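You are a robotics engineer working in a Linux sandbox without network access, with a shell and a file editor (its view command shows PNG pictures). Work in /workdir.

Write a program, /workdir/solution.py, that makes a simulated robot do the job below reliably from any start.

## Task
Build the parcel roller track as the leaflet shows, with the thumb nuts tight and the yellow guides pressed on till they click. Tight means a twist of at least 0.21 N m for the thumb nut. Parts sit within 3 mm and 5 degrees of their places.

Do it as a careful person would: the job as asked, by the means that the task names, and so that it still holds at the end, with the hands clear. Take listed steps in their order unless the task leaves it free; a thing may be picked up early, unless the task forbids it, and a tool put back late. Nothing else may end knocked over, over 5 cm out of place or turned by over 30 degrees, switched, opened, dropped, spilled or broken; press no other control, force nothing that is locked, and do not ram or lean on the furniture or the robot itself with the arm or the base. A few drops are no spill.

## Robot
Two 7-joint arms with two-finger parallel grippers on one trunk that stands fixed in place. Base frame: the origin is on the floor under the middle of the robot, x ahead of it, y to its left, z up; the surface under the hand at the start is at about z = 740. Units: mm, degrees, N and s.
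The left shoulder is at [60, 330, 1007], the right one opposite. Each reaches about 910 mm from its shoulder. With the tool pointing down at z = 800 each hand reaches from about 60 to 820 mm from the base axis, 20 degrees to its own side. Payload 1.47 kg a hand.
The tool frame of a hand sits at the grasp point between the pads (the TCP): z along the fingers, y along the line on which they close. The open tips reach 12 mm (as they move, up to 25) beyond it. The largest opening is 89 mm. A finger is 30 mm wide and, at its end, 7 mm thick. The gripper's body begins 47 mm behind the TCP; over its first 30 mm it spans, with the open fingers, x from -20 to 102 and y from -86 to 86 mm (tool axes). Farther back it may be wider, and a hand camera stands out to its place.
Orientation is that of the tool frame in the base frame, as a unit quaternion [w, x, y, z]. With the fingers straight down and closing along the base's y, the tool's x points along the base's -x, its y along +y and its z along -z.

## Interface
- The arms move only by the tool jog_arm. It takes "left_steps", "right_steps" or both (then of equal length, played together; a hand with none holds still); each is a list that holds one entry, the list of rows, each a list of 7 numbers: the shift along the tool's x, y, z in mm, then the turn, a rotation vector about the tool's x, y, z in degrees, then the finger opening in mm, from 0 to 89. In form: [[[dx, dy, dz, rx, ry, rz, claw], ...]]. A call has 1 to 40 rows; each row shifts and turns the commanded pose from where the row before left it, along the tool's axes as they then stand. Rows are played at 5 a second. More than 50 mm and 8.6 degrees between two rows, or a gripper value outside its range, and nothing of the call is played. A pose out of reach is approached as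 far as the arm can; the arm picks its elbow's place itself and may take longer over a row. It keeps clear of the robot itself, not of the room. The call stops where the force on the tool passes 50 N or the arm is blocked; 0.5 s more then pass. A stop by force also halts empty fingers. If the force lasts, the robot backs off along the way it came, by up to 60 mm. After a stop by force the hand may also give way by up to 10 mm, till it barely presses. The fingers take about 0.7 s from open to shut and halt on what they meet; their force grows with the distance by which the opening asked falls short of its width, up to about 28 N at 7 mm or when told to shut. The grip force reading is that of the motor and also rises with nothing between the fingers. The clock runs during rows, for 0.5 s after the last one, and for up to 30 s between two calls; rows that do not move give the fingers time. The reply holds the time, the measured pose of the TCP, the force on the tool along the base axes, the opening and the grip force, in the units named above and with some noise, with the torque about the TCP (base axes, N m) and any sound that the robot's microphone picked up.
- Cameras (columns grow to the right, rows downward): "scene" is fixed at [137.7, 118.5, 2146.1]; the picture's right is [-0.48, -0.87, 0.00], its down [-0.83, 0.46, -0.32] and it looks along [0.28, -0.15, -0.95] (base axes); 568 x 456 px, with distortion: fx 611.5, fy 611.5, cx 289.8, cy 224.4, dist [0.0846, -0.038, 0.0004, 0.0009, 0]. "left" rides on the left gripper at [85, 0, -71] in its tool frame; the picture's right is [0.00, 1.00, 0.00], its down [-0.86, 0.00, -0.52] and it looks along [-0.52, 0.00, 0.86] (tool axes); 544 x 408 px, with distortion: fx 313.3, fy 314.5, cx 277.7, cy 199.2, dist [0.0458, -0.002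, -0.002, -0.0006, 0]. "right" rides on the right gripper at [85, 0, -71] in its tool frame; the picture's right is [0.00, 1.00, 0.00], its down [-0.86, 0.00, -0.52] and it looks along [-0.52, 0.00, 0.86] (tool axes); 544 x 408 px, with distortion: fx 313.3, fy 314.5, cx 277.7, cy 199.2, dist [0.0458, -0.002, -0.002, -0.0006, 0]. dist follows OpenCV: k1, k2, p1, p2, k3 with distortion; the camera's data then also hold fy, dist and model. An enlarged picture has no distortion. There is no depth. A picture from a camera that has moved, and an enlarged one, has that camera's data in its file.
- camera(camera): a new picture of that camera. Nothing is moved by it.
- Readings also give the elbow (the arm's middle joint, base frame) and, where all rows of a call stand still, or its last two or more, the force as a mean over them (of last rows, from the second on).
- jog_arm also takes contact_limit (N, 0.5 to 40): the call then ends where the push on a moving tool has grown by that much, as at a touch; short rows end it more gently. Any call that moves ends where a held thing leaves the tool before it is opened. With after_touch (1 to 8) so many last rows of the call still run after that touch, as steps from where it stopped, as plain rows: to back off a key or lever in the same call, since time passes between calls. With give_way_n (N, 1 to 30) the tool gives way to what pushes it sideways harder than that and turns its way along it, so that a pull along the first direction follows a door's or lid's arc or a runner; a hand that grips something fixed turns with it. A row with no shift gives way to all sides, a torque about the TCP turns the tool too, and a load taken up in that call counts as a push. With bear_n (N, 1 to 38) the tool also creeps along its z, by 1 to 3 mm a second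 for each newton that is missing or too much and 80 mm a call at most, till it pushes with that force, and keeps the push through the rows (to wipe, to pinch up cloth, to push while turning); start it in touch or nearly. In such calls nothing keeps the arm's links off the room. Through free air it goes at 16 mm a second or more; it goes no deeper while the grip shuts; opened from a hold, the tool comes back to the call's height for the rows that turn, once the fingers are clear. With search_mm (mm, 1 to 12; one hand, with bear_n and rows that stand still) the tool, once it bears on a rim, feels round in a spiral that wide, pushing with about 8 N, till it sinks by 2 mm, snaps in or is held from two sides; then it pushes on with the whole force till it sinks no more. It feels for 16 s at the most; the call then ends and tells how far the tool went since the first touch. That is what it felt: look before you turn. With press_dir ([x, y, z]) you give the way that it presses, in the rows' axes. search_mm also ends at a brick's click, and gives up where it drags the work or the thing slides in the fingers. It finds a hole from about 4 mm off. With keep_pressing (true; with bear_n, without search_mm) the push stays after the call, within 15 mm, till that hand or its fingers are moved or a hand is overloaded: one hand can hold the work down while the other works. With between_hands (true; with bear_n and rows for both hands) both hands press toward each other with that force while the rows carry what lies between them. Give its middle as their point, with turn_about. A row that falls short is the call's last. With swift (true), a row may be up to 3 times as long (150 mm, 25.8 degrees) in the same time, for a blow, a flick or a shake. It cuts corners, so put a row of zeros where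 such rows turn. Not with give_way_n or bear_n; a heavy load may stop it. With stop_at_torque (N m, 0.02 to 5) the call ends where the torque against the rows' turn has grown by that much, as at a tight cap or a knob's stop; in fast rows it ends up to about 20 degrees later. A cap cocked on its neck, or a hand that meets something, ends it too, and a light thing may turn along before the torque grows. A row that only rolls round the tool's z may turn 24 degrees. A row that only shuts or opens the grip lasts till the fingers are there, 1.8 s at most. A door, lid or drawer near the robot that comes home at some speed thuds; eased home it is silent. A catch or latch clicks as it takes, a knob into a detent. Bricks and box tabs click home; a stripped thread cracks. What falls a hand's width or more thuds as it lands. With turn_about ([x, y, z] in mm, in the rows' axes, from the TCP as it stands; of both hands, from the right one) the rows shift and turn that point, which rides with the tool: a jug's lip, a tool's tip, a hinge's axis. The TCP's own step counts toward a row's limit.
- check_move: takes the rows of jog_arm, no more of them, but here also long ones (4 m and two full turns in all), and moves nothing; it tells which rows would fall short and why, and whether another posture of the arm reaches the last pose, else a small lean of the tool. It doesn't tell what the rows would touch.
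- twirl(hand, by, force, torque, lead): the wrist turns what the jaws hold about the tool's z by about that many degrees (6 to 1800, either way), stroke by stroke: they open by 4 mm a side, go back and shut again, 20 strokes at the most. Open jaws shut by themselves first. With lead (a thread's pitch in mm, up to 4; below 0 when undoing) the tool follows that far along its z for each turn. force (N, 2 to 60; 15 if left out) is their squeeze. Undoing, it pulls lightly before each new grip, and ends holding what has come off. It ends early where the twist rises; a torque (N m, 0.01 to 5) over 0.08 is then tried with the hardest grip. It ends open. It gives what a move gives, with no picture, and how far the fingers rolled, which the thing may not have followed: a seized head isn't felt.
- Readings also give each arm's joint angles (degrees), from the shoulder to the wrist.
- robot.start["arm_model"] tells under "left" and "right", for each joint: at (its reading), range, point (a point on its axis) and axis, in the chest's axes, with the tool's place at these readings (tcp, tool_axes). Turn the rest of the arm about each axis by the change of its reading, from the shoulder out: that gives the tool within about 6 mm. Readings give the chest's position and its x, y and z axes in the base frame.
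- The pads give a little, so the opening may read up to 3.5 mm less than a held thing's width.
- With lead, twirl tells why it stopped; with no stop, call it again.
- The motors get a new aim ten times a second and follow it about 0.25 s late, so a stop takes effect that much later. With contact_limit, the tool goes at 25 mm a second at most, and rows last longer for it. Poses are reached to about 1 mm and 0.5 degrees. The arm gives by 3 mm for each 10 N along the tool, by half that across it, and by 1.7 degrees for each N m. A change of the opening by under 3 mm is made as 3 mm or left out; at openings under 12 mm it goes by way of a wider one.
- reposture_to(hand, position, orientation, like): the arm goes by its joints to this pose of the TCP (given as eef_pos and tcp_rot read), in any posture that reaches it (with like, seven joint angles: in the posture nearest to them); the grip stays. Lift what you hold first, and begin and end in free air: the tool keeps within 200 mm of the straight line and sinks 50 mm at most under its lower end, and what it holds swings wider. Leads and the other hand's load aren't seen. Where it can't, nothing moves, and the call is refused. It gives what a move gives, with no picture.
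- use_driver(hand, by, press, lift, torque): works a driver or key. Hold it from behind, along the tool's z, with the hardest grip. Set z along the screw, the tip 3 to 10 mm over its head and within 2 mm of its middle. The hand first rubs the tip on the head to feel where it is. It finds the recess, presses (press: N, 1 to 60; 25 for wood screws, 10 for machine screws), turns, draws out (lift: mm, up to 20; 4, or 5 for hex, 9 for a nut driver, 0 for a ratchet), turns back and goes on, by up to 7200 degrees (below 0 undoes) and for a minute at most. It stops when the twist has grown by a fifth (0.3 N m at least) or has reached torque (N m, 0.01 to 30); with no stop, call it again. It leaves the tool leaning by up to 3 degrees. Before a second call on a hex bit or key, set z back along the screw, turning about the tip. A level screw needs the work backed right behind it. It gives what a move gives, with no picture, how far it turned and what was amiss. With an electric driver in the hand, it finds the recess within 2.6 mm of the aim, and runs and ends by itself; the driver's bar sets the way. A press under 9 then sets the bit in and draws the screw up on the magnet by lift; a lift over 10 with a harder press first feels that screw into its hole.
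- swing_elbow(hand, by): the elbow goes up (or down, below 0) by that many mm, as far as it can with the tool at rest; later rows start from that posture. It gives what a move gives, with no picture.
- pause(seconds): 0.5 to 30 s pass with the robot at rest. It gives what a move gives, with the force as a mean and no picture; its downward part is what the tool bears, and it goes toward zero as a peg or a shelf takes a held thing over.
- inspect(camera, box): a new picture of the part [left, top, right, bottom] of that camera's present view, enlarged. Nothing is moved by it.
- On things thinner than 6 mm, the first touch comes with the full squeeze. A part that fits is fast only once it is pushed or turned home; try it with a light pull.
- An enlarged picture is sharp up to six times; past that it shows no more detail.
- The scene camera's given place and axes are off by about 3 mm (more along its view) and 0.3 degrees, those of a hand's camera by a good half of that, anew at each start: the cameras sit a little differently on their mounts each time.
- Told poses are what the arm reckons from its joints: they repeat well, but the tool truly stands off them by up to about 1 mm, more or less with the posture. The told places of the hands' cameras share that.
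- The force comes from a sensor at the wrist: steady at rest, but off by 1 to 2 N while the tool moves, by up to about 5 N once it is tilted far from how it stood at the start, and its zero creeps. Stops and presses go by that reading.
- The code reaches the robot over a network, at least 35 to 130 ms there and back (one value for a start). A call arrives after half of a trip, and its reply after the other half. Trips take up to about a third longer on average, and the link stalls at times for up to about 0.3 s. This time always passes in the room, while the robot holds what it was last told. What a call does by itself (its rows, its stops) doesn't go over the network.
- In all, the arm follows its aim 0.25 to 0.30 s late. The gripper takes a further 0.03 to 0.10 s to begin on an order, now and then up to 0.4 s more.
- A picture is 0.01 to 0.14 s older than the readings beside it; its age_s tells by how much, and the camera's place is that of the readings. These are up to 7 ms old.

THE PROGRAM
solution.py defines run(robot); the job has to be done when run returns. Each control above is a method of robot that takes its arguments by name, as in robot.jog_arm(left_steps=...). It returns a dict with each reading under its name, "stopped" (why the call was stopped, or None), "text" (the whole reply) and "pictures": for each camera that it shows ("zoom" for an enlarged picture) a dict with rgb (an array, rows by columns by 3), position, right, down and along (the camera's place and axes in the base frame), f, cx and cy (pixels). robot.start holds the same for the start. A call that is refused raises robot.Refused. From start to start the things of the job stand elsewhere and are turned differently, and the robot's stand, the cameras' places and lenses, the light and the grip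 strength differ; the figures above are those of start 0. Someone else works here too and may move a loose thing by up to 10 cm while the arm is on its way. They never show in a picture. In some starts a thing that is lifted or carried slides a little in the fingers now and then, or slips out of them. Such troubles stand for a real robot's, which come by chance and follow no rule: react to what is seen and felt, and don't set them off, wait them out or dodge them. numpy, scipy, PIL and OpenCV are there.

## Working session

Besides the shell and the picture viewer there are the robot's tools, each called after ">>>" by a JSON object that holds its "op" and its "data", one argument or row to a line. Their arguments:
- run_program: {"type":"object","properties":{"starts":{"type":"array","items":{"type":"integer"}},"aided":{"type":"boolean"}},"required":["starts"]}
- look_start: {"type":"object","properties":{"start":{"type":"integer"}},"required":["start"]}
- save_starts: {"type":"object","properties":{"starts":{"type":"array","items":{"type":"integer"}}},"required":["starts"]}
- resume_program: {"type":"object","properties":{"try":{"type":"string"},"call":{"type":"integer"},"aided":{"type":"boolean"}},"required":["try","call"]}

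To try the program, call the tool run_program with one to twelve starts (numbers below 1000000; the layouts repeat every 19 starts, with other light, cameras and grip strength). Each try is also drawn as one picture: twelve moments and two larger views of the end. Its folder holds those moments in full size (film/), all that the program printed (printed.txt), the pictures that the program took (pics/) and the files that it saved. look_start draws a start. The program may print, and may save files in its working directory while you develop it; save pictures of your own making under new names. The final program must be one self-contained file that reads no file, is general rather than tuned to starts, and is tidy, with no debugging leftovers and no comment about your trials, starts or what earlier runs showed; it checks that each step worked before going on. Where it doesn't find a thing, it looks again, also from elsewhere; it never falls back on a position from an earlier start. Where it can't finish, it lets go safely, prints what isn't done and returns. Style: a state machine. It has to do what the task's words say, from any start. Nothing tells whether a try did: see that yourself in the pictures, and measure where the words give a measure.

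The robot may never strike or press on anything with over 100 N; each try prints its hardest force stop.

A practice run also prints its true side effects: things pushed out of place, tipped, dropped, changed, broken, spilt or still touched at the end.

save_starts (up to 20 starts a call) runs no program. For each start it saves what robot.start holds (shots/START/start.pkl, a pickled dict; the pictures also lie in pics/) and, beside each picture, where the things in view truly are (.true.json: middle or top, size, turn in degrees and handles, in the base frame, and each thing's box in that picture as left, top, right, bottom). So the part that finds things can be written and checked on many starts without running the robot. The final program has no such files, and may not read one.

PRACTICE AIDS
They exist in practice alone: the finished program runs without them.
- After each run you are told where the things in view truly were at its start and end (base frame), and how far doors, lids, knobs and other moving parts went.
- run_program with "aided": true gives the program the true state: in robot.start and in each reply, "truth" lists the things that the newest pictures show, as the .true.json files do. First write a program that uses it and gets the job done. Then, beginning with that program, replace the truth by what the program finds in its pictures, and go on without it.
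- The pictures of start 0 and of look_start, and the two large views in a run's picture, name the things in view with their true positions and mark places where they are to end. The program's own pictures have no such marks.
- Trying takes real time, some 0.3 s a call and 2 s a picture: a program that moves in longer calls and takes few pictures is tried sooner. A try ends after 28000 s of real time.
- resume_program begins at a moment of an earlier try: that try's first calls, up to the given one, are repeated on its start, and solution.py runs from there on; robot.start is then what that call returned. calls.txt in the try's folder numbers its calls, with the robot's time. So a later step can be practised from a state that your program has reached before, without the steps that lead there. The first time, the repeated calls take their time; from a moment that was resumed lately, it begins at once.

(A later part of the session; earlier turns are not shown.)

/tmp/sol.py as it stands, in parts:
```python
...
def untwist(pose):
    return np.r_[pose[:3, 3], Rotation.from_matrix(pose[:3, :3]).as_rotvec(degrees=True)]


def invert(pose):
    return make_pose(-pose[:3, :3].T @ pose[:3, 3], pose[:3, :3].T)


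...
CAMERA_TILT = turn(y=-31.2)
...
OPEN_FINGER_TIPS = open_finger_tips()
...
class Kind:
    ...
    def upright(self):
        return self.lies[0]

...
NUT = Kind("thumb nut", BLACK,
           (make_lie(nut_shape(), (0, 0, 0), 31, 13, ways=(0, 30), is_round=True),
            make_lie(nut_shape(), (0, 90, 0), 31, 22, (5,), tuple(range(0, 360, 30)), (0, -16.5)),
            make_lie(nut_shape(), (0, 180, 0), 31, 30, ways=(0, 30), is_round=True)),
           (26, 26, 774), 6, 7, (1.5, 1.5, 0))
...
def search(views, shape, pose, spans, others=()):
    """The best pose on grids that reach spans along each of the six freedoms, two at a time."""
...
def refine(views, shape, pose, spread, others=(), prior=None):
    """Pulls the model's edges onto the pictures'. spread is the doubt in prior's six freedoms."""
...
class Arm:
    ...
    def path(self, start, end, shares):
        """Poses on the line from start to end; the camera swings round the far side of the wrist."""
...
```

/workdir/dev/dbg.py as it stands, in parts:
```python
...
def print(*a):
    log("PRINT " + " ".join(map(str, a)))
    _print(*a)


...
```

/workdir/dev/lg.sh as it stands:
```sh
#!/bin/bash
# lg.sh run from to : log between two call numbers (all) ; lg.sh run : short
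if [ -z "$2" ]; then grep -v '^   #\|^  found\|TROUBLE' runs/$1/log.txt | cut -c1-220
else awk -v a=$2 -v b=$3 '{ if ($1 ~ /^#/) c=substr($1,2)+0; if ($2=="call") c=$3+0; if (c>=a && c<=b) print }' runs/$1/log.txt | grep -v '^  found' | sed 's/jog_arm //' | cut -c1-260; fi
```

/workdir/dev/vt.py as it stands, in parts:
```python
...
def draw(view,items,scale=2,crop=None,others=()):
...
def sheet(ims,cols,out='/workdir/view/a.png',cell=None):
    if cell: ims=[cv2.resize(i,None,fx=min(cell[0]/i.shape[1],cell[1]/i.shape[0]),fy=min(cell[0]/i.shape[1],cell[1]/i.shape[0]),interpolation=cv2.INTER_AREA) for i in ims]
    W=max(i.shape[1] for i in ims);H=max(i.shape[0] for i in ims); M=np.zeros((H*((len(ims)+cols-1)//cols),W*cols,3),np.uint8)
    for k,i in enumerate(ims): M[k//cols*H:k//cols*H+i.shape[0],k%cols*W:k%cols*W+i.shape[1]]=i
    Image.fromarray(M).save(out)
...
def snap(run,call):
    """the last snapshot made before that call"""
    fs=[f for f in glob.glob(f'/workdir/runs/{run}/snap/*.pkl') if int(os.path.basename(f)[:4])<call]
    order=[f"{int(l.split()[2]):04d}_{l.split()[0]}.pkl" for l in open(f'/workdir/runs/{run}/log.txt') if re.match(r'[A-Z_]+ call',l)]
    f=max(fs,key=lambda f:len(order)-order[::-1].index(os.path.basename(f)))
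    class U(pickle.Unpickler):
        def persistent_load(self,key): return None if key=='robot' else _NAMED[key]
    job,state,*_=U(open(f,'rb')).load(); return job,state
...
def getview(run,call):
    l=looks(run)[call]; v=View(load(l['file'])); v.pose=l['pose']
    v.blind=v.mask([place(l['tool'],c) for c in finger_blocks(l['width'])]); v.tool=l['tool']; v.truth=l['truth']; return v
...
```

>>> {"op": "run_program", "data": {
  "starts": [5,11,8,10,12,13,15,17],
  "aided": true
}}

```text
start 5: the program ran to its end; ended at 1138 s after 562 calls; force stops 0; side effects: none; picture: runs/022_start5/film.png
truly, at the start (base frame, mm): notched rail middle [535.0, -255.0, 766.0], turned 0.0 degrees; notched rail middle [535.0, -315.0, 766.0], turned 0.0 degrees; steel roller middle [623.0, 220.0, 761.0], turned -90.0 degrees; steel roller middle [447.0, 220.0, 761.0], turned -90.0 degrees; steel roller middle [623.0, 278.0, 761.0], turned -90.0 degrees; steel roller middle [447.0, 278.0, 761.0], turned -90.0 degrees; steel roller middle [623.0, 336.0, 761.0], turned -90.0 degrees; steel roller middle [447.0, 336.0, 761.0], turned -90.0 degrees; steel roller middle [623.0, 394.0, 761.0], turned -90.0 degrees; end stop middle [420.0, -160.0, 780.0], turned -90.0 degrees; side guide middle [535.0, -375.0, 759.0], turned 0.0 degrees; side guide middle [622.0, -476.0, 758.0], turned -15.0 degrees; thumb nut middle [416.0, 163.0, 767.0], turned 153.0 degrees; thumb nut middle [404.0, 99.0, 767.0], turned 61.0 degrees; thumb nut middle [360.0, -168.0, 767.0], turned 136.0 degrees; thumb nut middle [397.0, -7.0, 767.0], turned 143.0 degrees
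truly, at the end (base frame, mm): notched rail middle [651.0, -18.0, 773.0], turned 90.0 degrees; notched rail middle [520.0, -19.0, 773.0], turned 90.0 degrees; steel roller middle [586.0, -133.0, 778.0], turned -90.0 degrees; steel roller middle [586.0, -95.0, 778.0], turned -90.0 degrees; steel roller middle [586.0, -57.0, 778.0], turned -90.0 degrees; steel roller middle [586.0, -19.0, 778.0], turned -90.0 degrees; steel roller middle [586.0, 19.0, 778.0], turned -90.0 degrees; steel roller middle [585.0, 57.0, 778.0], turned -90.0 degrees; steel roller middle [585.0, 96.0, 778.0], turned -90.0 degrees; end stop middle [421.0, -159.0, 780.0], turned -90.0 degrees; side guide middle [536.0, -374.0, 759.0], turned 0.0 degrees; side guide middle [652.0, -14.0, 795.0], turned -90.0 degrees; thumb nut middle [651.0, 133.0, 778.0], turned 110.0 degrees; thumb nut middle [519.0, 133.0, 778.0], turned 20.0 degrees; thumb nut middle [520.0, -171.0, 778.0], turned 111.0 degrees; thumb nut middle [652.0, -171.0, 778.0], turned 84.0 degrees
Trouble in PRESS: the side guide has not gone home
Trouble in PRESS: the side guide has not gone home
Trouble in PRESS: the side guide has not gone home
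Trouble in PRESS: the side guide has not gone home
Trouble in PRESS: the side guide has not gone home
Trouble in PRESS: the side guide has not gone home
Trouble in PRESS: the side guide has not gone home
Trouble in PRESS: the side guide has not gone home
Trouble in PRESS: the side guide has not gone home
t=1138 calls=562 pics=158 cpu=68 troubles=9 done=xxxxxxxxxxxxx... []

start 11: the program ran to its end; ended at 1012 s after 422 calls; force stops 0; side effects: none; picture: runs/022_start11/film.png
truly, at the start (base frame, mm): notched rail middle [635.0, -305.0, 766.0], turned 0.0 degrees; notched rail middle [635.0, -365.0, 766.0], turned 0.0 degrees; steel roller middle [723.0, 170.0, 761.0], turned -90.0 degrees; steel roller middle [547.0, 170.0, 761.0], turned -90.0 degrees; steel roller middle [723.0, 228.0, 761.0], turned -90.0 degrees; steel roller middle [547.0, 228.0, 761.0], turned -90.0 degrees; steel roller middle [723.0, 286.0, 761.0], turned -90.0 degrees; steel roller middle [547.0, 286.0, 761.0], turned -90.0 degrees; steel roller middle [723.0, 344.0, 761.0], turned -90.0 degrees; end stop middle [520.0, -210.0, 780.0], turned -90.0 degrees; side guide middle [709.0, -456.0, 759.0], turned -170.0 degrees; side guide middle [705.0, -560.0, 750.0], turned 171.0 degrees; thumb nut middle [546.0, 341.0, 767.0], turned 36.0 degrees; thumb nut middle [520.0, 2.0, 767.0], turned 90.0 degrees; thumb nut middle [494.0, 50.0, 767.0], turned -17.0 degrees; thumb nut middle [569.0, -252.0, 767.0], turned -100.0 degrees
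truly, at the end (base frame, mm): notched rail middle [750.0, -70.0, 773.0], turned 90.0 degrees; notched rail middle [619.0, -70.0, 773.0], turned 90.0 degrees; steel roller middle [684.0, -184.0, 778.0], turned -90.0 degrees; steel roller middle [684.0, -146.0, 778.0], turned -90.0 degrees; steel roller middle [684.0, -108.0, 778.0], turned -90.0 degrees; steel roller middle [684.0, -70.0, 778.0], turned -90.0 degrees; steel roller middle [685.0, -32.0, 778.0], turned -90.0 degrees; steel roller middle [684.0, 6.0, 778.0], turned -90.0 degrees; steel roller middle [685.0, 44.0, 778.0], turned -90.0 degrees; end stop middle [685.0, -222.0, 787.0], turned -90.0 degrees; side guide middle [750.0, -70.0, 796.0], turned -90.0 degrees; side guide middle [619.0, -70.0, 796.0], turned 90.0 degrees; thumb nut middle [750.0, 82.0, 778.0], turned -6.0 degrees; thumb nut middle [619.0, -222.0, 778.0], turned 51.0 degrees; thumb nut middle [618.0, 82.0, 778.0], turned -40.0 degrees; thumb nut middle [751.0, -222.0, 778.0], turned -140.0 degrees
t=1012 calls=422 pics=85 cpu=57 troubles=0 done=xxxxxxxxxxxxxxxx []

start 8: the program ran to its end; ended at 992 s after 403 calls; force stops 0; side effects: none; picture: runs/022_start8/film.png
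truly, at the start (base frame, mm): notched rail middle [626.0, -388.0, 766.0], turned -178.0 degrees; notched rail middle [635.0, -465.0, 766.0], turned 0.0 degrees; steel roller middle [723.0, 70.0, 761.0], turned -90.0 degrees; steel roller middle [547.0, 70.0, 761.0], turned -90.0 degrees; steel roller middle [723.0, 128.0, 761.0], turned -90.0 degrees; steel roller middle [547.0, 128.0, 761.0], turned -90.0 degrees; steel roller middle [723.0, 186.0, 761.0], turned -90.0 degrees; steel roller middle [547.0, 186.0, 761.0], turned -90.0 degrees; steel roller middle [723.0, 244.0, 761.0], turned -90.0 degrees; end stop middle [520.0, -310.0, 780.0], turned -90.0 degrees; side guide middle [624.0, -619.0, 759.0], turned 173.0 degrees; side guide middle [635.0, -577.0, 759.0], turned 0.0 degrees; thumb nut middle [614.0, 277.0, 767.0], turned -141.0 degrees; thumb nut middle [457.0, 2.0, 767.0], turned 145.0 degrees; thumb nut middle [557.0, -21.0, 767.0], turned 117.0 degrees; thumb nut middle [557.0, -251.0, 767.0], turned -39.0 degrees
truly, at the end (base frame, mm): notched rail middle [749.0, -170.0, 773.0], turned -90.0 degrees; notched rail middle [618.0, -170.0, 773.0], turned 90.0 degrees; steel roller middle [683.0, -284.0, 778.0], turned -90.0 degrees; steel roller middle [683.0, -246.0, 778.0], turned -90.0 degrees; steel roller middle [683.0, -208.0, 778.0], turned -90.0 degrees; steel roller middle [684.0, -170.0, 778.0], turned -90.0 degrees; steel roller middle [684.0, -132.0, 778.0], turned -90.0 degrees; steel roller middle [684.0, -94.0, 778.0], turned -90.0 degrees; steel roller middle [684.0, -56.0, 778.0], turned -90.0 degrees; end stop middle [684.0, -322.0, 787.0], turned -90.0 degrees; side guide middle [618.0, -170.0, 796.0], turned -90.0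 degrees; side guide middle [749.0, -170.0, 796.0], turned -90.0 degrees; thumb nut middle [750.0, -18.0, 778.0], turned 177.0 degrees; thumb nut middle [618.0, -18.0, 778.0], turned 112.0 degrees; thumb nut middle [618.0, -322.0, 778.0], turned 51.0 degrees; thumb nut middle [750.0, -322.0, 778.0], turned -100.0 degrees
t=992 calls=403 pics=81 cpu=57 troubles=0 done=xxxxxxxxxxxxxxxx []

start 10: the program ran to its end; ended at 984 s after 406 calls; force stops 0; side effects: none; picture: runs/022_start10/film.png
truly, at the start (base frame, mm): notched rail middle [635.0, -305.0, 766.0], turned 0.0 degrees; notched rail middle [635.0, -365.0, 766.0], turned 0.0 degrees; steel roller middle [723.0, 170.0, 761.0], turned -90.0 degrees; steel roller middle [547.0, 170.0, 761.0], turned -90.0 degrees; steel roller middle [723.0, 228.0, 761.0], turned -90.0 degrees; steel roller middle [547.0, 228.0, 761.0], turned -90.0 degrees; steel roller middle [723.0, 286.0, 761.0], turned -90.0 degrees; steel roller middle [547.0, 286.0, 761.0], turned -90.0 degrees; steel roller middle [723.0, 344.0, 761.0], turned -90.0 degrees; end stop middle [520.0, -210.0, 780.0], turned -90.0 degrees; side guide middle [635.0, -425.0, 759.0], turned 0.0 degrees; side guide middle [635.0, -477.0, 759.0], turned 0.0 degrees; thumb nut middle [803.0, -9.0, 767.0], turned 69.0 degrees; thumb nut middle [486.0, 45.0, 767.0], turned 1.0 degrees; thumb nut middle [478.0, -71.0, 767.0], turned 66.0 degrees; thumb nut middle [461.0, -173.0, 767.0], turned -22.0 degrees
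truly, at the end (base frame, mm): notched rail middle [750.0, -69.0, 773.0], turned 90.0 degrees; notched rail middle [619.0, -70.0, 773.0], turned 90.0 degrees; steel roller middle [685.0, -184.0, 778.0], turned -89.0 degrees; steel roller middle [684.0, -146.0, 778.0], turned -89.0 degrees; steel roller middle [685.0, -108.0, 778.0], turned -89.0 degrees; steel roller middle [685.0, -70.0, 778.0], turned -89.0 degrees; steel roller middle [684.0, -32.0, 778.0], turned -89.0 degrees; steel roller middle [684.0, 6.0, 778.0], turned -89.0 degrees; steel roller middle [685.0, 44.0, 778.0], turned -90.0 degrees; end stop middle [685.0, -221.0, 787.0], turned -90.0 degrees; side guide middle [750.0, -69.0, 796.0], turned -90.0 degrees; side guide middle [619.0, -70.0, 796.0], turned 90.0 degrees; thumb nut middle [750.0, 82.0, 778.0], turned 25.0 degrees; thumb nut middle [618.0, 82.0, 778.0], turned -41.0 degrees; thumb nut middle [751.0, -222.0, 778.0], turned 25.0 degrees; thumb nut middle [619.0, -222.0, 778.0], turned -68.0 degrees
t=984 calls=406 pics=83 cpu=57 troubles=0 done=xxxxxxxxxxxxxxxx []

start 12: the program ran to its end; ended at 944 s after 383 calls; force stops 0; side effects: none; picture: runs/022_start12/film.png
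truly, at the start (base frame, mm): notched rail middle [585.0, -255.0, 766.0], turned 0.0 degrees; notched rail middle [585.0, -315.0, 766.0], turned 0.0 degrees; steel roller middle [673.0, 220.0, 761.0], turned -90.0 degrees; steel roller middle [497.0, 220.0, 761.0], turned -90.0 degrees; steel roller middle [673.0, 278.0, 761.0], turned -90.0 degrees; steel roller middle [497.0, 278.0, 761.0], turned -90.0 degrees; steel roller middle [673.0, 336.0, 761.0], turned -90.0 degrees; steel roller middle [497.0, 336.0, 761.0], turned -90.0 degrees; steel roller middle [673.0, 394.0, 761.0], turned -90.0 degrees; end stop middle [470.0, -160.0, 780.0], turned -90.0 degrees; side guide middle [585.0, -375.0, 759.0], turned 0.0 degrees; side guide middle [664.0, -441.0, 759.0], turned -3.0 degrees; thumb nut middle [421.0, 41.0, 767.0], turned -2.0 degrees; thumb nut middle [437.0, -90.0, 767.0], turned 37.0 degrees; thumb nut middle [415.0, -31.0, 767.0], turned 30.0 degrees; thumb nut middle [408.0, -180.0, 767.0], turned 154.0 degrees
truly, at the end (base frame, mm): notched rail middle [700.0, -20.0, 773.0], turned 90.0 degrees; notched rail middle [569.0, -20.0, 773.0], turned 90.0 degrees; steel roller middle [635.0, -134.0, 778.0], turned -90.0 degrees; steel roller middle [635.0, -96.0, 778.0], turned -90.0 degrees; steel roller middle [635.0, -58.0, 778.0], turned -90.0 degrees; steel roller middle [635.0, -20.0, 778.0], turned -90.0 degrees; steel roller middle [635.0, 18.0, 778.0], turned -90.0 degrees; steel roller middle [634.0, 56.0, 778.0], turned -90.0 degrees; steel roller middle [634.0, 94.0, 778.0], turned -90.0 degrees; end stop middle [635.0, -171.0, 787.0], turned -90.0 degrees; side guide middle [569.0, -20.0, 796.0], turned 90.0 degrees; side guide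 middle [700.0, -20.0, 796.0], turned -90.0 degrees; thumb nut middle [700.0, 132.0, 778.0], turned -41.0 degrees; thumb nut middle [700.0, -172.0, 778.0], turned -8.0 degrees; thumb nut middle [568.0, 132.0, 778.0], turned -11.0 degrees; thumb nut middle [568.0, -172.0, 778.0], turned 112.0 degrees
t=944 calls=383 pics=80 cpu=57 troubles=0 done=xxxxxxxxxxxxxxxx []

start 13: the program ran to its end; ended at 974 s after 392 calls; force stops 0; side effects: none; picture: runs/022_start13/film.png
truly, at the start (base frame, mm): notched rail middle [635.0, -255.0, 766.0], turned 0.0 degrees; notched rail middle [635.0, -315.0, 766.0], turned 0.0 degrees; steel roller middle [723.0, 220.0, 761.0], turned -90.0 degrees; steel roller middle [547.0, 220.0, 761.0], turned -90.0 degrees; steel roller middle [723.0, 278.0, 761.0], turned -90.0 degrees; steel roller middle [547.0, 278.0, 761.0], turned -90.0 degrees; steel roller middle [723.0, 336.0, 761.0], turned -90.0 degrees; steel roller middle [547.0, 336.0, 761.0], turned -90.0 degrees; steel roller middle [723.0, 394.0, 761.0], turned -90.0 degrees; end stop middle [520.0, -160.0, 780.0], turned -90.0 degrees; side guide middle [635.0, -375.0, 759.0], turned 0.0 degrees; side guide middle [617.0, -458.0, 759.0], turned 165.0 degrees; thumb nut middle [465.0, 7.0, 767.0], turned 117.0 degrees; thumb nut middle [542.0, 62.0, 767.0], turned 62.0 degrees; thumb nut middle [471.0, -48.0, 767.0], turned 49.0 degrees; thumb nut middle [473.0, 139.0, 767.0], turned 99.0 degrees
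truly, at the end (base frame, mm): notched rail middle [750.0, -21.0, 773.0], turned 90.0 degrees; notched rail middle [619.0, -20.0, 773.0], turned 90.0 degrees; steel roller middle [684.0, -135.0, 778.0], turned -90.0 degrees; steel roller middle [684.0, -96.0, 778.0], turned -90.0 degrees; steel roller middle [684.0, -59.0, 778.0], turned -90.0 degrees; steel roller middle [684.0, -20.0, 778.0], turned -90.0 degrees; steel roller middle [684.0, 17.0, 778.0], turned -90.0 degrees; steel roller middle [684.0, 56.0, 778.0], turned -90.0 degrees; steel roller middle [684.0, 94.0, 778.0], turned -90.0 degrees; end stop middle [684.0, -171.0, 787.0], turned -90.0 degrees; side guide middle [750.0, -21.0, 796.0], turned -90.0 degrees; side guide middle [619.0, -20.0, 796.0], turned -90.0 degrees; thumb nut middle [618.0, -172.0, 778.0], turned 80.0 degrees; thumb nut middle [751.0, 132.0, 778.0], turned 24.0 degrees; thumb nut middle [750.0, -172.0, 778.0], turned 26.0 degrees; thumb nut middle [619.0, 132.0, 778.0], turned 50.0 degrees
t=974 calls=392 pics=81 cpu=64 troubles=0 done=xxxxxxxxxxxxxxxx []

start 15: the program ran to its end; ended at 1164 s after 558 calls; force stops 0; side effects: none; picture: runs/022_start15/film.png
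truly, at the start (base frame, mm): notched rail middle [635.0, -405.0, 766.0], turned 0.0 degrees; notched rail middle [635.0, -465.0, 766.0], turned 0.0 degrees; steel roller middle [723.0, 70.0, 761.0], turned -90.0 degrees; steel roller middle [547.0, 70.0, 761.0], turned -90.0 degrees; steel roller middle [723.0, 128.0, 761.0], turned -90.0 degrees; steel roller middle [547.0, 128.0, 761.0], turned -90.0 degrees; steel roller middle [723.0, 186.0, 761.0], turned -90.0 degrees; steel roller middle [547.0, 186.0, 761.0], turned -90.0 degrees; steel roller middle [723.0, 244.0, 761.0], turned -90.0 degrees; end stop middle [520.0, -310.0, 780.0], turned -90.0 degrees; side guide middle [635.0, -525.0, 759.0], turned 0.0 degrees; side guide middle [657.0, -635.0, 758.0], turned -143.0 degrees; thumb nut middle [468.0, -180.0, 767.0], turned -173.0 degrees; thumb nut middle [559.0, -36.0, 767.0], turned 115.0 degrees; thumb nut middle [553.0, -182.0, 767.0], turned -9.0 degrees; thumb nut middle [486.0, 13.0, 767.0], turned -135.0 degrees
truly, at the end (base frame, mm): notched rail middle [750.0, -170.0, 773.0], turned 90.0 degrees; notched rail middle [619.0, -170.0, 773.0], turned 90.0 degrees; steel roller middle [685.0, -285.0, 778.0], turned -90.0 degrees; steel roller middle [684.0, -247.0, 778.0], turned -90.0 degrees; steel roller middle [685.0, -208.0, 778.0], turned -90.0 degrees; steel roller middle [685.0, -171.0, 778.0], turned -90.0 degrees; steel roller middle [685.0, -132.0, 778.0], turned -90.0 degrees; steel roller middle [685.0, -95.0, 778.0], turned -90.0 degrees; steel roller middle [685.0, -56.0, 778.0], turned -90.0 degrees; end stop middle [521.0, -310.0, 780.0], turned -90.0 degrees; side guide middle [786.0, -175.0, 759.0], turned -90.0 degrees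; side guide middle [657.0, -636.0, 758.0], turned -144.0 degrees; thumb nut middle [619.0, -322.0, 778.0], turned 140.0 degrees; thumb nut middle [750.0, -18.0, 778.0], turned 66.0 degrees; thumb nut middle [751.0, -322.0, 778.0], turned -70.0 degrees; thumb nut middle [618.0, -18.0, 778.0], turned 170.0 degrees
Trouble in PLACE: the left arm stopped: stopped in row 11 (left hand): the held thing left the tool; the commanded pose is now the measured one
Trouble in PRESS: the right arm stopped: stopped in row 3 (right hand): the arm was blocked; the commanded pose is now the measured one
Trouble in PRESS: the side guide has not gone home
Trouble in PRESS: the side guide has not gone home
Trouble in PRESS: the side guide has not gone home
Trouble in PRESS: the side guide has not gone home
Trouble in PRESS: the side guide has not gone home
Trouble in PRESS: the right arm stopped: stopped in row 3 (right hand): the arm was blocked; the commanded pose is now the measured one
Trouble in PRESS: the side guide is not under the fingers
t=1164 calls=558 pics=162 cpu=79 troubles=9 done=xxxxxxxxxxxxx... []

start 17: the program ran to its end; ended at 707 s after 308 calls; force stops 0; side effects: track bed on the floor; track rail0 on the floor; track rail1 on the floor; track nut0 on the floor; track nut1 on the floor; track nut2 on the floor; picture: runs/022_start17/film.png
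truly, at the start (base frame, mm): notched rail middle [635.0, -355.0, 766.0], turned 0.0 degrees; notched rail middle [635.0, -415.0, 766.0], turned 0.0 degrees; steel roller middle [723.0, 120.0, 761.0], turned -90.0 degrees; steel roller middle [547.0, 120.0, 761.0], turned -90.0 degrees; steel roller middle [723.0, 178.0, 761.0], turned -90.0 degrees; steel roller middle [547.0, 178.0, 761.0], turned -90.0 degrees; steel roller middle [723.0, 236.0, 761.0], turned -90.0 degrees; steel roller middle [547.0, 236.0, 761.0], turned -90.0 degrees; steel roller middle [723.0, 294.0, 761.0], turned -90.0 degrees; end stop middle [520.0, -260.0, 780.0], turned -90.0 degrees; side guide middle [635.0, -475.0, 759.0], turned 0.0 degrees; side guide middle [617.0, -557.0, 759.0], turned 3.0 degrees; thumb nut middle [544.0, -178.0, 767.0], turned 177.0 degrees; thumb nut middle [535.0, -91.0, 767.0], turned 39.0 degrees; thumb nut middle [470.0, -199.0, 767.0], turned 71.0 degrees; thumb nut middle [461.0, -86.0, 767.0], turned 16.0 degrees
truly, at the end (base frame, mm): notched rail middle [448.0, -176.0, 24.0], turned 61.0 degrees; notched rail middle [333.0, -112.0, 24.0], turned 61.0 degrees; steel roller middle [723.0, 121.0, 761.0], turned -90.0 degrees; steel roller middle [538.0, 150.0, 763.0], turned 81.0 degrees; steel roller middle [723.0, 179.0, 762.0], turned -90.0 degrees; steel roller middle [547.0, 180.0, 762.0], turned -93.0 degrees; steel roller middle [723.0, 237.0, 762.0], turned -90.0 degrees; steel roller middle [547.0, 237.0, 762.0], turned -90.0 degrees; steel roller middle [723.0, 295.0, 762.0], turned -90.0 degrees; end stop middle [520.0, -259.0, 780.0], turned -90.0 degrees; side guide middle [636.0, -474.0, 759.0], turned 0.0 degrees; side guide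 middle [618.0, -556.0, 759.0], turned 3.0 degrees; thumb nut middle [375.0, -309.0, 29.0], turned 112.0 degrees; thumb nut middle [340.0, 419.0, 15.0], turned 100.0 degrees; thumb nut middle [260.0, -244.0, 29.0], turned -44.0 degrees; thumb nut middle [-177.0, -744.0, 15.0], turned -160.0 degrees
Trouble in PLACE: the left arm fell short
Trouble in SET_DOWN: the left arm fell short
Trouble in PLACE: the right arm stopped: stopped in row 21 (right hand): the held thing left the tool; the commanded pose is now the measured one
Trouble in GRIP: the fingers met something on their way to the thumb nut
Trouble in PLACE: the right arm fell short
Trouble in SET_DOWN: the right arm fell short
Trouble in LOOK: the thumb nut is not where it seemed to be
Trouble in LOOK: the thumb nut is not where it seemed to be
Trouble in LOOK: the thumb nut is not where it seemed to be
t=707 calls=308 pics=117 cpu=181 troubles=9 done=xxxx............ []
```

```bash
cd /workdir; python dev/sum.py 022_start17 | cut -c1-420; grep -n 'PRINT' runs/022_start17/log.txt | head -3; grep -n 'call' runs/022_start17/log.txt | grep -i 'slot 5' | head
```

```text
022_start17
 FIND#0 T.63 SURV#15
  1 rail  #15 t15 c.62 r(-3,-10) c.62 H.74(.1,.1,.2) T.66 T.49 L.57[ 0.8 -0.4 0. ]
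  2 rail  #29 t55 c.63 r(-0,0) c.60 H.66(.9,.2,.3) T.70 T.67 L.57[ 0.2 -0.1 0.2] REVI#43
  3 b nut #45 t88 c.67 r(0,0) c.67 H.62(.2,.2,.6) T.68 T.69 L.72[0.1 7.2 0. ] TIGH#59
  4 b nut #79 t224 c.63 r(0,0) c.63 H.67(.5,.4,.8) T.70 T.70 L.86[0. 7.6 0. ] TIGH#93
  5 b nut #113 t357 c.52 l(-7,-20) c.47 H.60(1.0,5.4,2.4) T.38 H.70(.2,.3,-.1) T.37 H.66(.2,.1,-.0) T.36 H.65(-.1,.0,.0) T.32 H.66(-.3,-.3,.1) T.33 H.74(.5,-.1,.0) T.36 H.56(-.5,.2,-.0) T.36 H.68(.2,-.1,.1) T.36 H.70(-.0,-.0,.0) T.36 H.65(-.1,-.2,.1) T.36 H.64(-.0,-.0,.0) T.30 H.68(.1,.2,-.0) T.36 H.60(-.0,.2,-.0) T.35 !!PLACE: the left arm fell short SET_#176 heard: thud, thud, t !!SET_DOWN: the left arm fell short 
  5 b nut #191 t443 c.54 r(10,-30) c.54 !!PLACE: the right arm stopped: stopped in row 21 (r RECO#200 SURV#203
  5 b nut #213 t482 c.73 r(-10,-30) c.62 !!GRIP: the fingers met something on their way to th RECO#220 SURV#223
  5 b nut #233 t512 c.73 r(-10,-30) c.61 !!PLACE: the right arm fell short SET_#242 !!SET_DOWN: the right arm fell short RECO#243 heard: thud, thud, t heard: thud SURV#247
  5 b nut #257 t556 !!LOOK: the thumb nut is not where it seemed to be RECO#260 SURV#263
  5 b nut #276 t608 !!LOOK: the thumb nut is not where it seemed to be RECO#281 SURV#284
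  5 b nut #297 t660 c.30 l(-7,-20)
  5 b nut #304 t693 c.25
  5 b nut #306 t694 !!LOOK: the thumb nut is not where it seemed to be
286:PRINT Trouble in PLACE: the left arm fell short
290:PRINT Trouble in SET_DOWN: the left arm fell short
329:PRINT Trouble in PLACE: the right arm stopped: stopped in row 21 (right hand): the held thing left the tool; the commanded pose is now the measured one
188:LOOK call 113 t=357 cpu=27 slot 5 thumb nut
197:APPROACH call 118 t=368 cpu=30 slot 5 thumb nut
202:GRIP call 120 t=373 cpu=30 slot 5 thumb nut
206:PLACE call 123 t=377 cpu=30 slot 5 thumb nut
288:SET_DOWN call 176 t=432 cpu=33 slot 5 thumb nut
292:RECOVER call 177 t=436 cpu=33 slot 5 thumb nut
297:SURVEY call 181 t=443 cpu=33 slot 5 thumb nut
311:CHOOSE call 191 t=443 cpu=41 slot 5 thumb nut
312:LOOK call 191 t=443 cpu=41 slot 5 thumb nut
318:APPROACH call 194 t=459 cpu=46 slot 5 thumb nut
```

View /workdir/runs/022_start17/film.png

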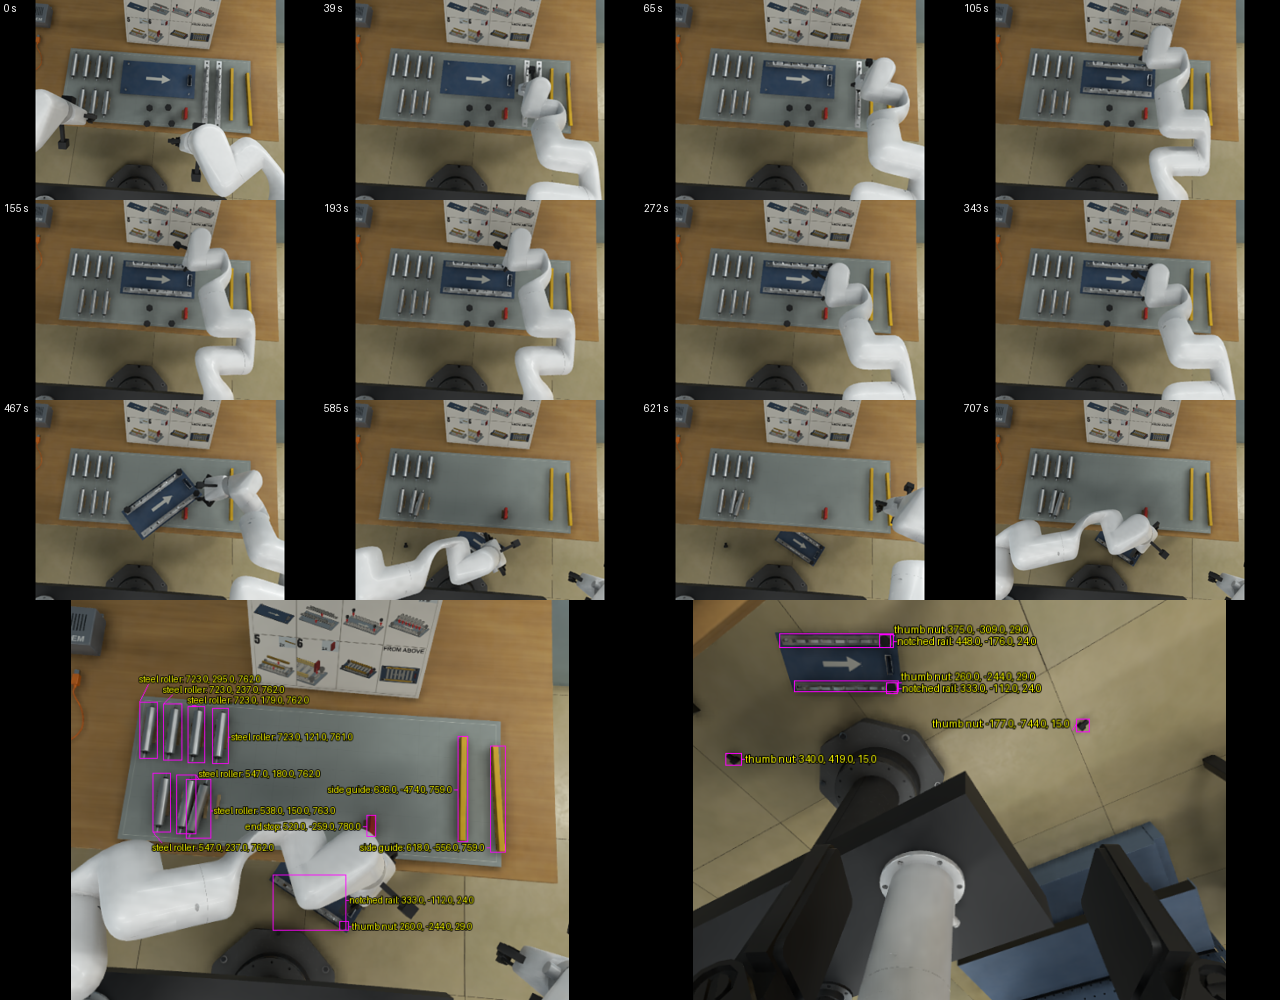

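```bash
cd /workdir; dev/lg.sh 022_start17 113 135 | cut -c1-250; dev/lg.sh 022_start17 168 200 | cut -c1-250;  grep found runs/022_start17/log.txt | sed -n 17,30p | grep nut
```

```text
   #113 t=356.8 r n=2  p=[617.5, -272.3, 812.0] F=[-0.2, -0.6, 0.5] T=[0.09, -0.02, 0.0] w=42.5  
CHOOSE call 113 t=357 cpu=27 slot 4 thumb nut
LOOK call 113 t=357 cpu=27 slot 5 thumb nut
  plan PLACE left cost 2.8 open 51 tool-in-part [-6.6, 0.0, 28.7, 180.0, -20.0, 0.0] grip [530.5, -86.2, 796.2, 180.0, -20.0, -51.8] goal [750.3, 32.2, 785.3, 0.0, -0.0, -30.1] slack 166,50
   #114 t=360.1 r n=12  p=[538.3, -280.4, 960.4] F=[-0.3, -0.4, 0.0] T=[0.07, -0.04, 0.0] w=88.5  
   #115 t=361.7 reposture_to r n=0  p=[259.4, -520.1, 1000.0] F=[-0.4, -0.1, 0.3] T=[0.03, -0.05, 0.0] w=88.5  
   #116 t=364.6 reposture_to l n=0  p=[419.7, 13.6, 960.3] F=[-0.3, -0.2, -0.1] T=[0.03, -0.04, -0.01] w=88.8  
   #117 t=368.0 l n=10  p=[527.6, -82.4, 850.5] F=[0.3, 0.0, 0.0] T=[0.0, 0.05, -0.01] w=88.8  
   #118 camera left
  calibrate left match 0.36/48 None
  closely thumb nut lie 0 match 0.52/52 [535.9, -92.5, 767.5, -0.0, -0.0, -50.0] from [535.8, -93.0, 767.5, -0.0, -0.0, -49.6]
APPROACH call 118 t=368 cpu=30 slot 5 thumb nut
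  plan PLACE left cost 2.2 open 51 tool-in-part [-6.6, 0.0, 28.7, 180.0, -20.0, 0.0] grip [531.7, -87.4, 796.2, 180.0, -20.0, -50.0] goal [750.3, 32.2, 785.3, 0.0, -0.0, -30.1] slack 165,50
   #119 t=372.7 l n=6  p=[531.4, -87.2, 849.1] F=[0.3, -0.4, 0.4] T=[0.07, 0.06, -0.01] w=50.8  
   #120 camera left
  closely thumb nut lie 0 match 0.47/94 [535.8, -92.3, 767.5, 0.0, -0.0, -51.9] from [534.7, -91.1, 767.5, -0.0, -0.0, -51.5]
GRIP call 120 t=373 cpu=30 slot 5 thumb nut
   #121 t=374.3 l n=3  p=[531.9, -87.3, 814.9] F=[0.0, 0.0, 0.3] T=[0.0, 0.02, 0.0] w=50.8  
   #122 t=375.9 l n=5 {'contact_limit': 4.0} p=[531.6, -87.8, 796.3] F=[0.3, -0.1, 0.2] T=[0.01, 0.06, -0.02] w=50.8  
   #123 t=377.3 l n=2  p=[532.2, -87.1, 796.2] F=[0.5, -0.1, 0.8] T=[0.06, 0.06, -0.01] w=30.8  
PLACE call 123 t=377 cpu=30 slot 5 thumb nut
   #124 t=381.9 l n=19  p=[744.7, 34.4, 830.0] F=[0.1, -0.1, 0.1] T=[0.02, 0.05, 0.0] w=30.8  
   #125 camera left
  held [0.22, 0.6, 0.32, 0.32] change [1.0, -0.2, 5.4, 0.0, 2.4, -0.0] pose [750.9, 30.6, 806.7, 0.1, 2.4, -30.1]
  track match 0.38/133 change [2.4, 0.61, 1.44, 0.0, 0.0, -0.17] bed [684.7, -122.1, 757.3, 0.0, 0.0, -90.2]
   #126 t=383.6 l n=3  p=[744.9, 33.3, 820.9] F=[-0.1, 0.4, 1.7] T=[0.06, -0.01, 0.01] w=30.8  
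   #127 t=384.8 l n=10 {'contact_limit': 3.0} p=[744.6, 33.0, 820.9] F=[0.3, -0.1, 1.0] T=[0.02, 0.01, 0.0] w=30.8 stopped in row 3 (left hand): the force on the tool changed by as much as was asked; the commanded pose now lies on the row's line, as 
   #128 t=385.8 l n=2  p=[744.5, 33.1, 826.0] F=[0.2, -0.2, 0.2] T=[0.05, 0.05, 0.0] w=30.8  
   #129 camera left
  held [0.7, 0.57, 0.18, 0.28] change [0.2, -0.0, 0.3, 0.0, -0.1, -0.0] pose [751.8, 28.6, 803.3, 0.0, -0.3, -30.1]
  track match 0.37/123 change [0.07, -0.2, -0.38, -0.0, -0.0, -0.02] bed [684.5, -122.2, 756.9, 0.0, 0.0, -90.2]
   #130 t=387.1 l n=2  p=[743.3, 33.7, 821.0] F=[-0.6, -0.4, 3.1] T=[0.01, 0.09, -0.01] w=30.8  
   #131 t=388.3 l n=10 {'contact_limit': 3.0} p=[743.6, 33.9, 821.0] F=[-0.1, 0.0, 1.5] T=[0.05, 0.05, 0.0] w=30.8 stopped in row 3 (left hand): the force on the tool changed by as much as was asked; the commanded pose now lies on the row's line, as 
   #132 t=389.6 l n=2  p=[743.2, 34.0, 825.0] F=[0.0, -0.2, 0.0] T=[0.03, 0.03, 0.0] w=30.8  
   #133 camera left
  held [0.66, 0.57, 0.2, 0.3] change [0.2, -0.2, 0.1, 0.0, -0.0, -0.0] pose [750.5, 29.2, 802.4, 0.0, -0.4, -30.1]
  track match 0.36/124 change [-0.53, 0.13, 0.35, -0.0, 0.0, 0.04] bed [684.6, -121.7, 757.2, 0.0, 0.0, -90.2]
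   #134 t=390.9 l n=2  p=[744.9, 34.5, 819.2] F=[0.4, 0.5, 0.1] T=[0.04, -0.01, 0.01] w=30.8  
   #135 t=392.4 l n=10 {'contact_limit': 3.0} p=[745.6, 35.2, 814.5] F=[0.7, -0.1, 0.6] T=[0.09, 0.01, 0.03] w=30.8 stopped in row 4 (left hand): the force on the tool changed by as much as was asked; the commanded pose now lies on the row's line, as
   #168 t=424.0 l n=2  p=[744.0, 34.8, 825.2] F=[0.1, -0.2, -0.1] T=[0.03, 0.02, 0.0] w=30.8  
   #169 camera left
  held [0.68, 0.58, 0.18, 0.31] change [0.1, -0.0, 0.2, 0.0, -0.0, -0.0] pose [751.0, 30.0, 802.2, -0.3, -0.1, -29.6]
  track match 0.36/119 change [0.91, -0.15, 0.1, 0.0, 0.0, 0.0] bed [683.0, -122.0, 756.9, 0.0, 0.0, -89.7]
   #170 t=425.3 l n=2  p=[740.1, 32.6, 821.1] F=[0.6, 0.3, 2.8] T=[0.05, 0.01, 0.0] w=30.8  
   #171 t=426.6 l n=10 {'contact_limit': 3.0} p=[739.8, 32.5, 821.1] F=[0.1, -0.1, 1.1] T=[0.04, 0.04, 0.0] w=30.8 stopped in row 3 (left hand): the force on the tool changed by as much as was asked; the commanded pose now lies on the row's line, as 
   #172 t=427.6 l n=2  p=[739.6, 32.5, 824.7] F=[0.0, -0.1, -0.1] T=[0.01, 0.02, 0.0] w=30.8  
   #173 camera left
  held [0.6, 0.43, 0.25, 0.29] change [-0.0, 0.1, 0.2, -0.0, -0.0, -0.0] pose [746.7, 28.0, 801.9, 0.3, 0.1, -30.0]
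  track match 0.35/125 change [-0.19, 0.06, -0.12, 0.0, -0.0, -0.01] bed [683.1, -121.8, 756.8, 0.0, 0.0, -89.7]
   #174 t=429.1 l n=3  p=[742.9, 37.0, 819.5] F=[0.0, -1.5, 0.7] T=[0.02, -0.03, 0.02] w=30.8  
   #175 t=430.5 l n=10 {'contact_limit': 3.0} p=[742.2, 36.6, 814.2] F=[-0.2, -1.2, 0.9] T=[-0.04, 0.04, -0.02] w=30.8 stopped in row 4 (left hand): the force on the tool changed by as much as was asked; the commanded pose now lies on the row's line,
   #176 t=431.8 l n=3  p=[740.3, 37.6, 814.5] F=[3.0, -3.8, -10.8] T=[0.0, -0.08, 0.04] w=30.8  
PRINT Trouble in PLACE: the left arm fell short
!! TROUBLE in PLACE
SET_DOWN call 176 t=432 cpu=33 slot 5 thumb nut
   #177 t=436.4 l n=19  p=[511.7, 13.4, 822.4] F=[-2.5, 15.5, -11.4] T=[0.17, 0.27, 0.09] w=30.8  ['heard: thud, thud, thud']
PRINT Trouble in SET_DOWN: the left arm fell short
!! TROUBLE in SET_DOWN
RECOVER call 177 t=436 cpu=33 slot 5 thumb nut
   #178 t=437.6 l n=21 {'contact_limit': 3.0} p=[511.3, 13.6, 818.9] F=[4.0, -3.0, -14.9] T=[0.03, 0.17, -0.01] w=30.8 stopped in row 3 (left hand): the force on the tool changed by as much as was asked; the commanded pose now lies on the row's line,
   #179 t=439.2 l n=2  p=[511.4, 13.7, 819.4] F=[-0.2, -0.1, 0.5] T=[0.04, 0.0, 0.01] w=36.5  
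   #180 t=441.3 l n=7  p=[452.1, 54.6, 960.2] F=[-0.4, -0.2, 0.1] T=[0.03, -0.05, -0.01] w=88.8  
   #181 t=443.3 reposture_to l n=0  p=[259.1, 520.0, 999.8] F=[-0.2, -0.2, 0.0] T=[0.03, -0.02, -0.01] w=88.8  
SURVEY call 181 t=443 cpu=33 slot 5 thumb nut
   #182 camera scene
CHOOSE call 191 t=443 cpu=41 slot 5 thumb nut
LOOK call 191 t=443 cpu=41 slot 5 thumb nut
  plan PLACE right cost 4.7 open 51 tool-in-part [9.7, -0.0, 27.3, 180.0, -30.0, 180.0] grip [621.2, -317.9, 798.7, 180.0, -38.0, 94.2] goal [748.3, 30.5, 786.3, 0.0, 0.0, -119.7] slack 126,41
   #192 t=454.2 reposture_to r n=0  p=[539.7, -337.6, 960.2] F=[-0.5, -0.5, -0.3] T=[0.07, -0.06, 0.0] w=88.5  
   #193 t=458.7 r n=15  p=[622.8, -336.9, 850.3] F=[0.1, -0.8, 0.5] T=[0.08, 0.02, 0.0] w=88.5  
   #194 camera right
  closely thumb nut lie 0 match 0.54/41 [617.8, -304.8, 773.4, -0.0, 8.0, -86.9] from [617.8, -304.8, 773.6, -0.1, 8.0, -86.9]
APPROACH call 194 t=459 cpu=46 slot 5 thumb nut
  plan PLACE right cost 4.2 open 51 tool-in-part [9.7, -0.0, 27.3, 180.0, -30.0, 180.0] grip [618.5, -318.2, 799.1, 180.0, -38.0, 93.1] goal [748.3, 30.5, 786.3, 0.0, 0.0, -119.7] slack 131,41
   #195 t=465.2 r n=6  p=[618.7, -318.4, 852.7] F=[0.3, -0.1, 1.6] T=[-0.15, 0.04, 0.03] w=50.5  
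   #196 camera right
  closely thumb nut lie 0 match 0.54/81 [617.9, -304.6, 773.5, -0.0, 8.0, -86.5] from [618.3, -304.2, 773.5, 0.1, 8.0, -86.2]
GRIP call 196 t=465 cpu=46 slot 5 thumb nut
   #197 t=466.8 r n=3  p=[618.3, -318.2, 816.6] F=[0.6, -0.2, 1.0] T=[-0.07, 0.08, 0.06] w=50.5  
   #198 t=468.4 r n=5 {'contact_limit': 4.0} p=[618.3, -318.2, 799.6] F=[0.9, -0.2, 1.2] T=[-0.09, 0.12, 0.09] w=50.5  
   #199 t=469.6 r n=2  p=[619.8, -318.3, 800.0] F=[3.8, 0.1, 1.4] T=[-0.2, 0.0, 0.04] w=30.8  
PLACE call 199 t=470 cpu=46 slot 5 thumb nut
   #200 t=474.9 r n=23  p=[742.6, 23.3, 851.1] F=[-0.1, -0.8, 1.0] T=[0.04, 0.04, 0.03] w=0.0 stopped in row 21 (right hand): the held thing left the tool; the commanded pose is now the measured one 
PRINT Trouble in PLACE: the right arm stopped: stopped in row 21 (right hand): the held thing left the tool; the commanded pose is now the measured one
!! TROUBLE in PLACE
RECOVER call 200 t=475 cpu=47 slot 5 thumb nut
  found thumb nut lie 0 [517.9, 11.9, 767.5, -0.0, -0.0, -49.8]
  found thumb nut lie 0 [620.3, -304.6, 773.0, 0.6, 8.0, -85.8]
```

```bash
cd /workdir; grep calibrate runs/02[02]_*/log.txt | cut -c1-140; cat > /tmp/v2.py <<'E'
import sys; sys.path.insert(0,'/workdir/dev')
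from vt import *
ims=[]
for run,c in (('022_start17',118),('022_start17',125)):
    v=getview(run,c); v.blind[:]=0
    if c==118:
        nominal=v.tool@CAMERA_TILT; rough=search([v],OPEN_FINGER_TIPS,nominal,(6,6,6,0,0,0)); f=refine([v],OPEN_FINGER_TIPS,rough,(4,4,4,.05,.05,.2),prior=nominal); print(f.match,untwist(invert(nominal)@f.pose))
        ims.append(draw(v,[(OPEN_FINGER_TIPS,f.pose)],2))
    else:
        job,_=snap(run,c); ims.append(draw(v,[(job.table.track,job.table.bed),(NUT.upright.shape,v.tool@job.held)],2))
sheet(ims,2,cell=(800,600))
E
python /tmp/v2.py
```

```text
runs/020_start1/log.txt:  calibrate right match 0.89/48 [0.57, 0.66, -1.85, -0.0, -0.0, 0.01]
runs/020_start1/log.txt:  calibrate left match 0.88/48 [-0.0, 0.39, 1.7, -0.0, -0.0, 0.0]
runs/020_start11/log.txt:  calibrate right match 0.80/48 [-0.14, 0.56, 0.97, 0.0, -0.0, -0.13]
runs/020_start11/log.txt:  calibrate left match 0.80/48 [-0.91, 0.28, -0.55, 0.0, -0.0, -0.06]
runs/020_start4/log.txt:  calibrate right match 0.59/48 [0.12, 0.48, -2.74, 0.0, 0.0, 0.01]
runs/020_start4/log.txt:  calibrate left match 0.79/48 [0.05, 0.75, -0.62, 0.0, 0.0, 0.03]
runs/020_start5/log.txt:  calibrate right match 0.84/48 [0.38, -0.86, -3.32, 0.0, -0.0, -0.08]
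runs/020_start5/log.txt:  calibrate left match 0.72/48 [-0.51, 0.24, -4.53, 0.0, 0.0, 0.01]
runs/022_start10/log.txt:  calibrate right match 0.88/48 [-0.03, -0.4, -1.22, 0.0, 0.0, -0.02]
runs/022_start10/log.txt:  calibrate left match 0.86/48 [-0.2, 1.61, -3.79, -0.0, -0.0, -0.11]
runs/022_start11/log.txt:  calibrate right match 0.80/48 [0.27, 0.59, 0.58, 0.0, -0.0, -0.13]
runs/022_start11/log.txt:  calibrate left match 0.79/48 [-0.93, 0.02, -0.68, 0.0, -0.0, -0.12]
runs/022_start12/log.txt:  calibrate right match 0.90/48 [1.63, 2.35, 0.28, -0.0, -0.0, 0.0]
runs/022_start12/log.txt:  calibrate left match 0.61/46 [-0.86, 1.86, -1.97, 0.0, -0.0, -0.03]
runs/022_start13/log.txt:  calibrate right match 0.86/46 [-0.87, -1.42, 1.68, -0.0, -0.01, -0.25]
runs/022_start13/log.txt:  calibrate left match 0.47/46 None
runs/022_start13/log.txt:  calibrate left match 0.82/46 [1.17, -0.44, 2.96, 0.0, 0.0, -0.01]
runs/022_start15/log.txt:  calibrate right match 0.73/48 [0.14, -1.43, -2.53, 0.0, -0.0, -0.1]
runs/022_start15/log.txt:  calibrate left match 0.89/48 [-0.58, -1.23, -0.69, 0.0, -0.0, -0.16]
runs/022_start17/log.txt:  calibrate right match 0.86/48 [-0.85, 0.75, -1.14, 0.0, 0.0, 0.08]
runs/022_start17/log.txt:  calibrate left match 0.36/48 None
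runs/022_start17/log.txt:  calibrate left match 0.33/48 None
runs/022_start17/log.txt:  calibrate left match 0.38/48 None
runs/022_start17/log.txt:  calibrate left match 0.59/47 [0.13, 1.73, 3.87, 0.0, -0.0, -0.06]
runs/022_start5/log.txt:  calibrate right match 0.83/48 [0.89, -0.84, -3.13, 0.0, -0.0, -0.1]
runs/022_start5/log.txt:  calibrate left match 0.59/48 [-0.95, 0.13, -3.98, -0.0, 0.0, -0.02]
runs/022_start8/log.txt:  calibrate right match 0.89/48 [0.45, 0.88, -3.97, -0.0, -0.0, -0.06]
runs/022_start8/log.txt:  calibrate left match 0.85/48 [-1.09, -2.06, -2.05, 0.0, 0.0, 0.03]
0.36041390597613276 [ 0.63 -2.09  0.8  -0.    0.    0.05]
```

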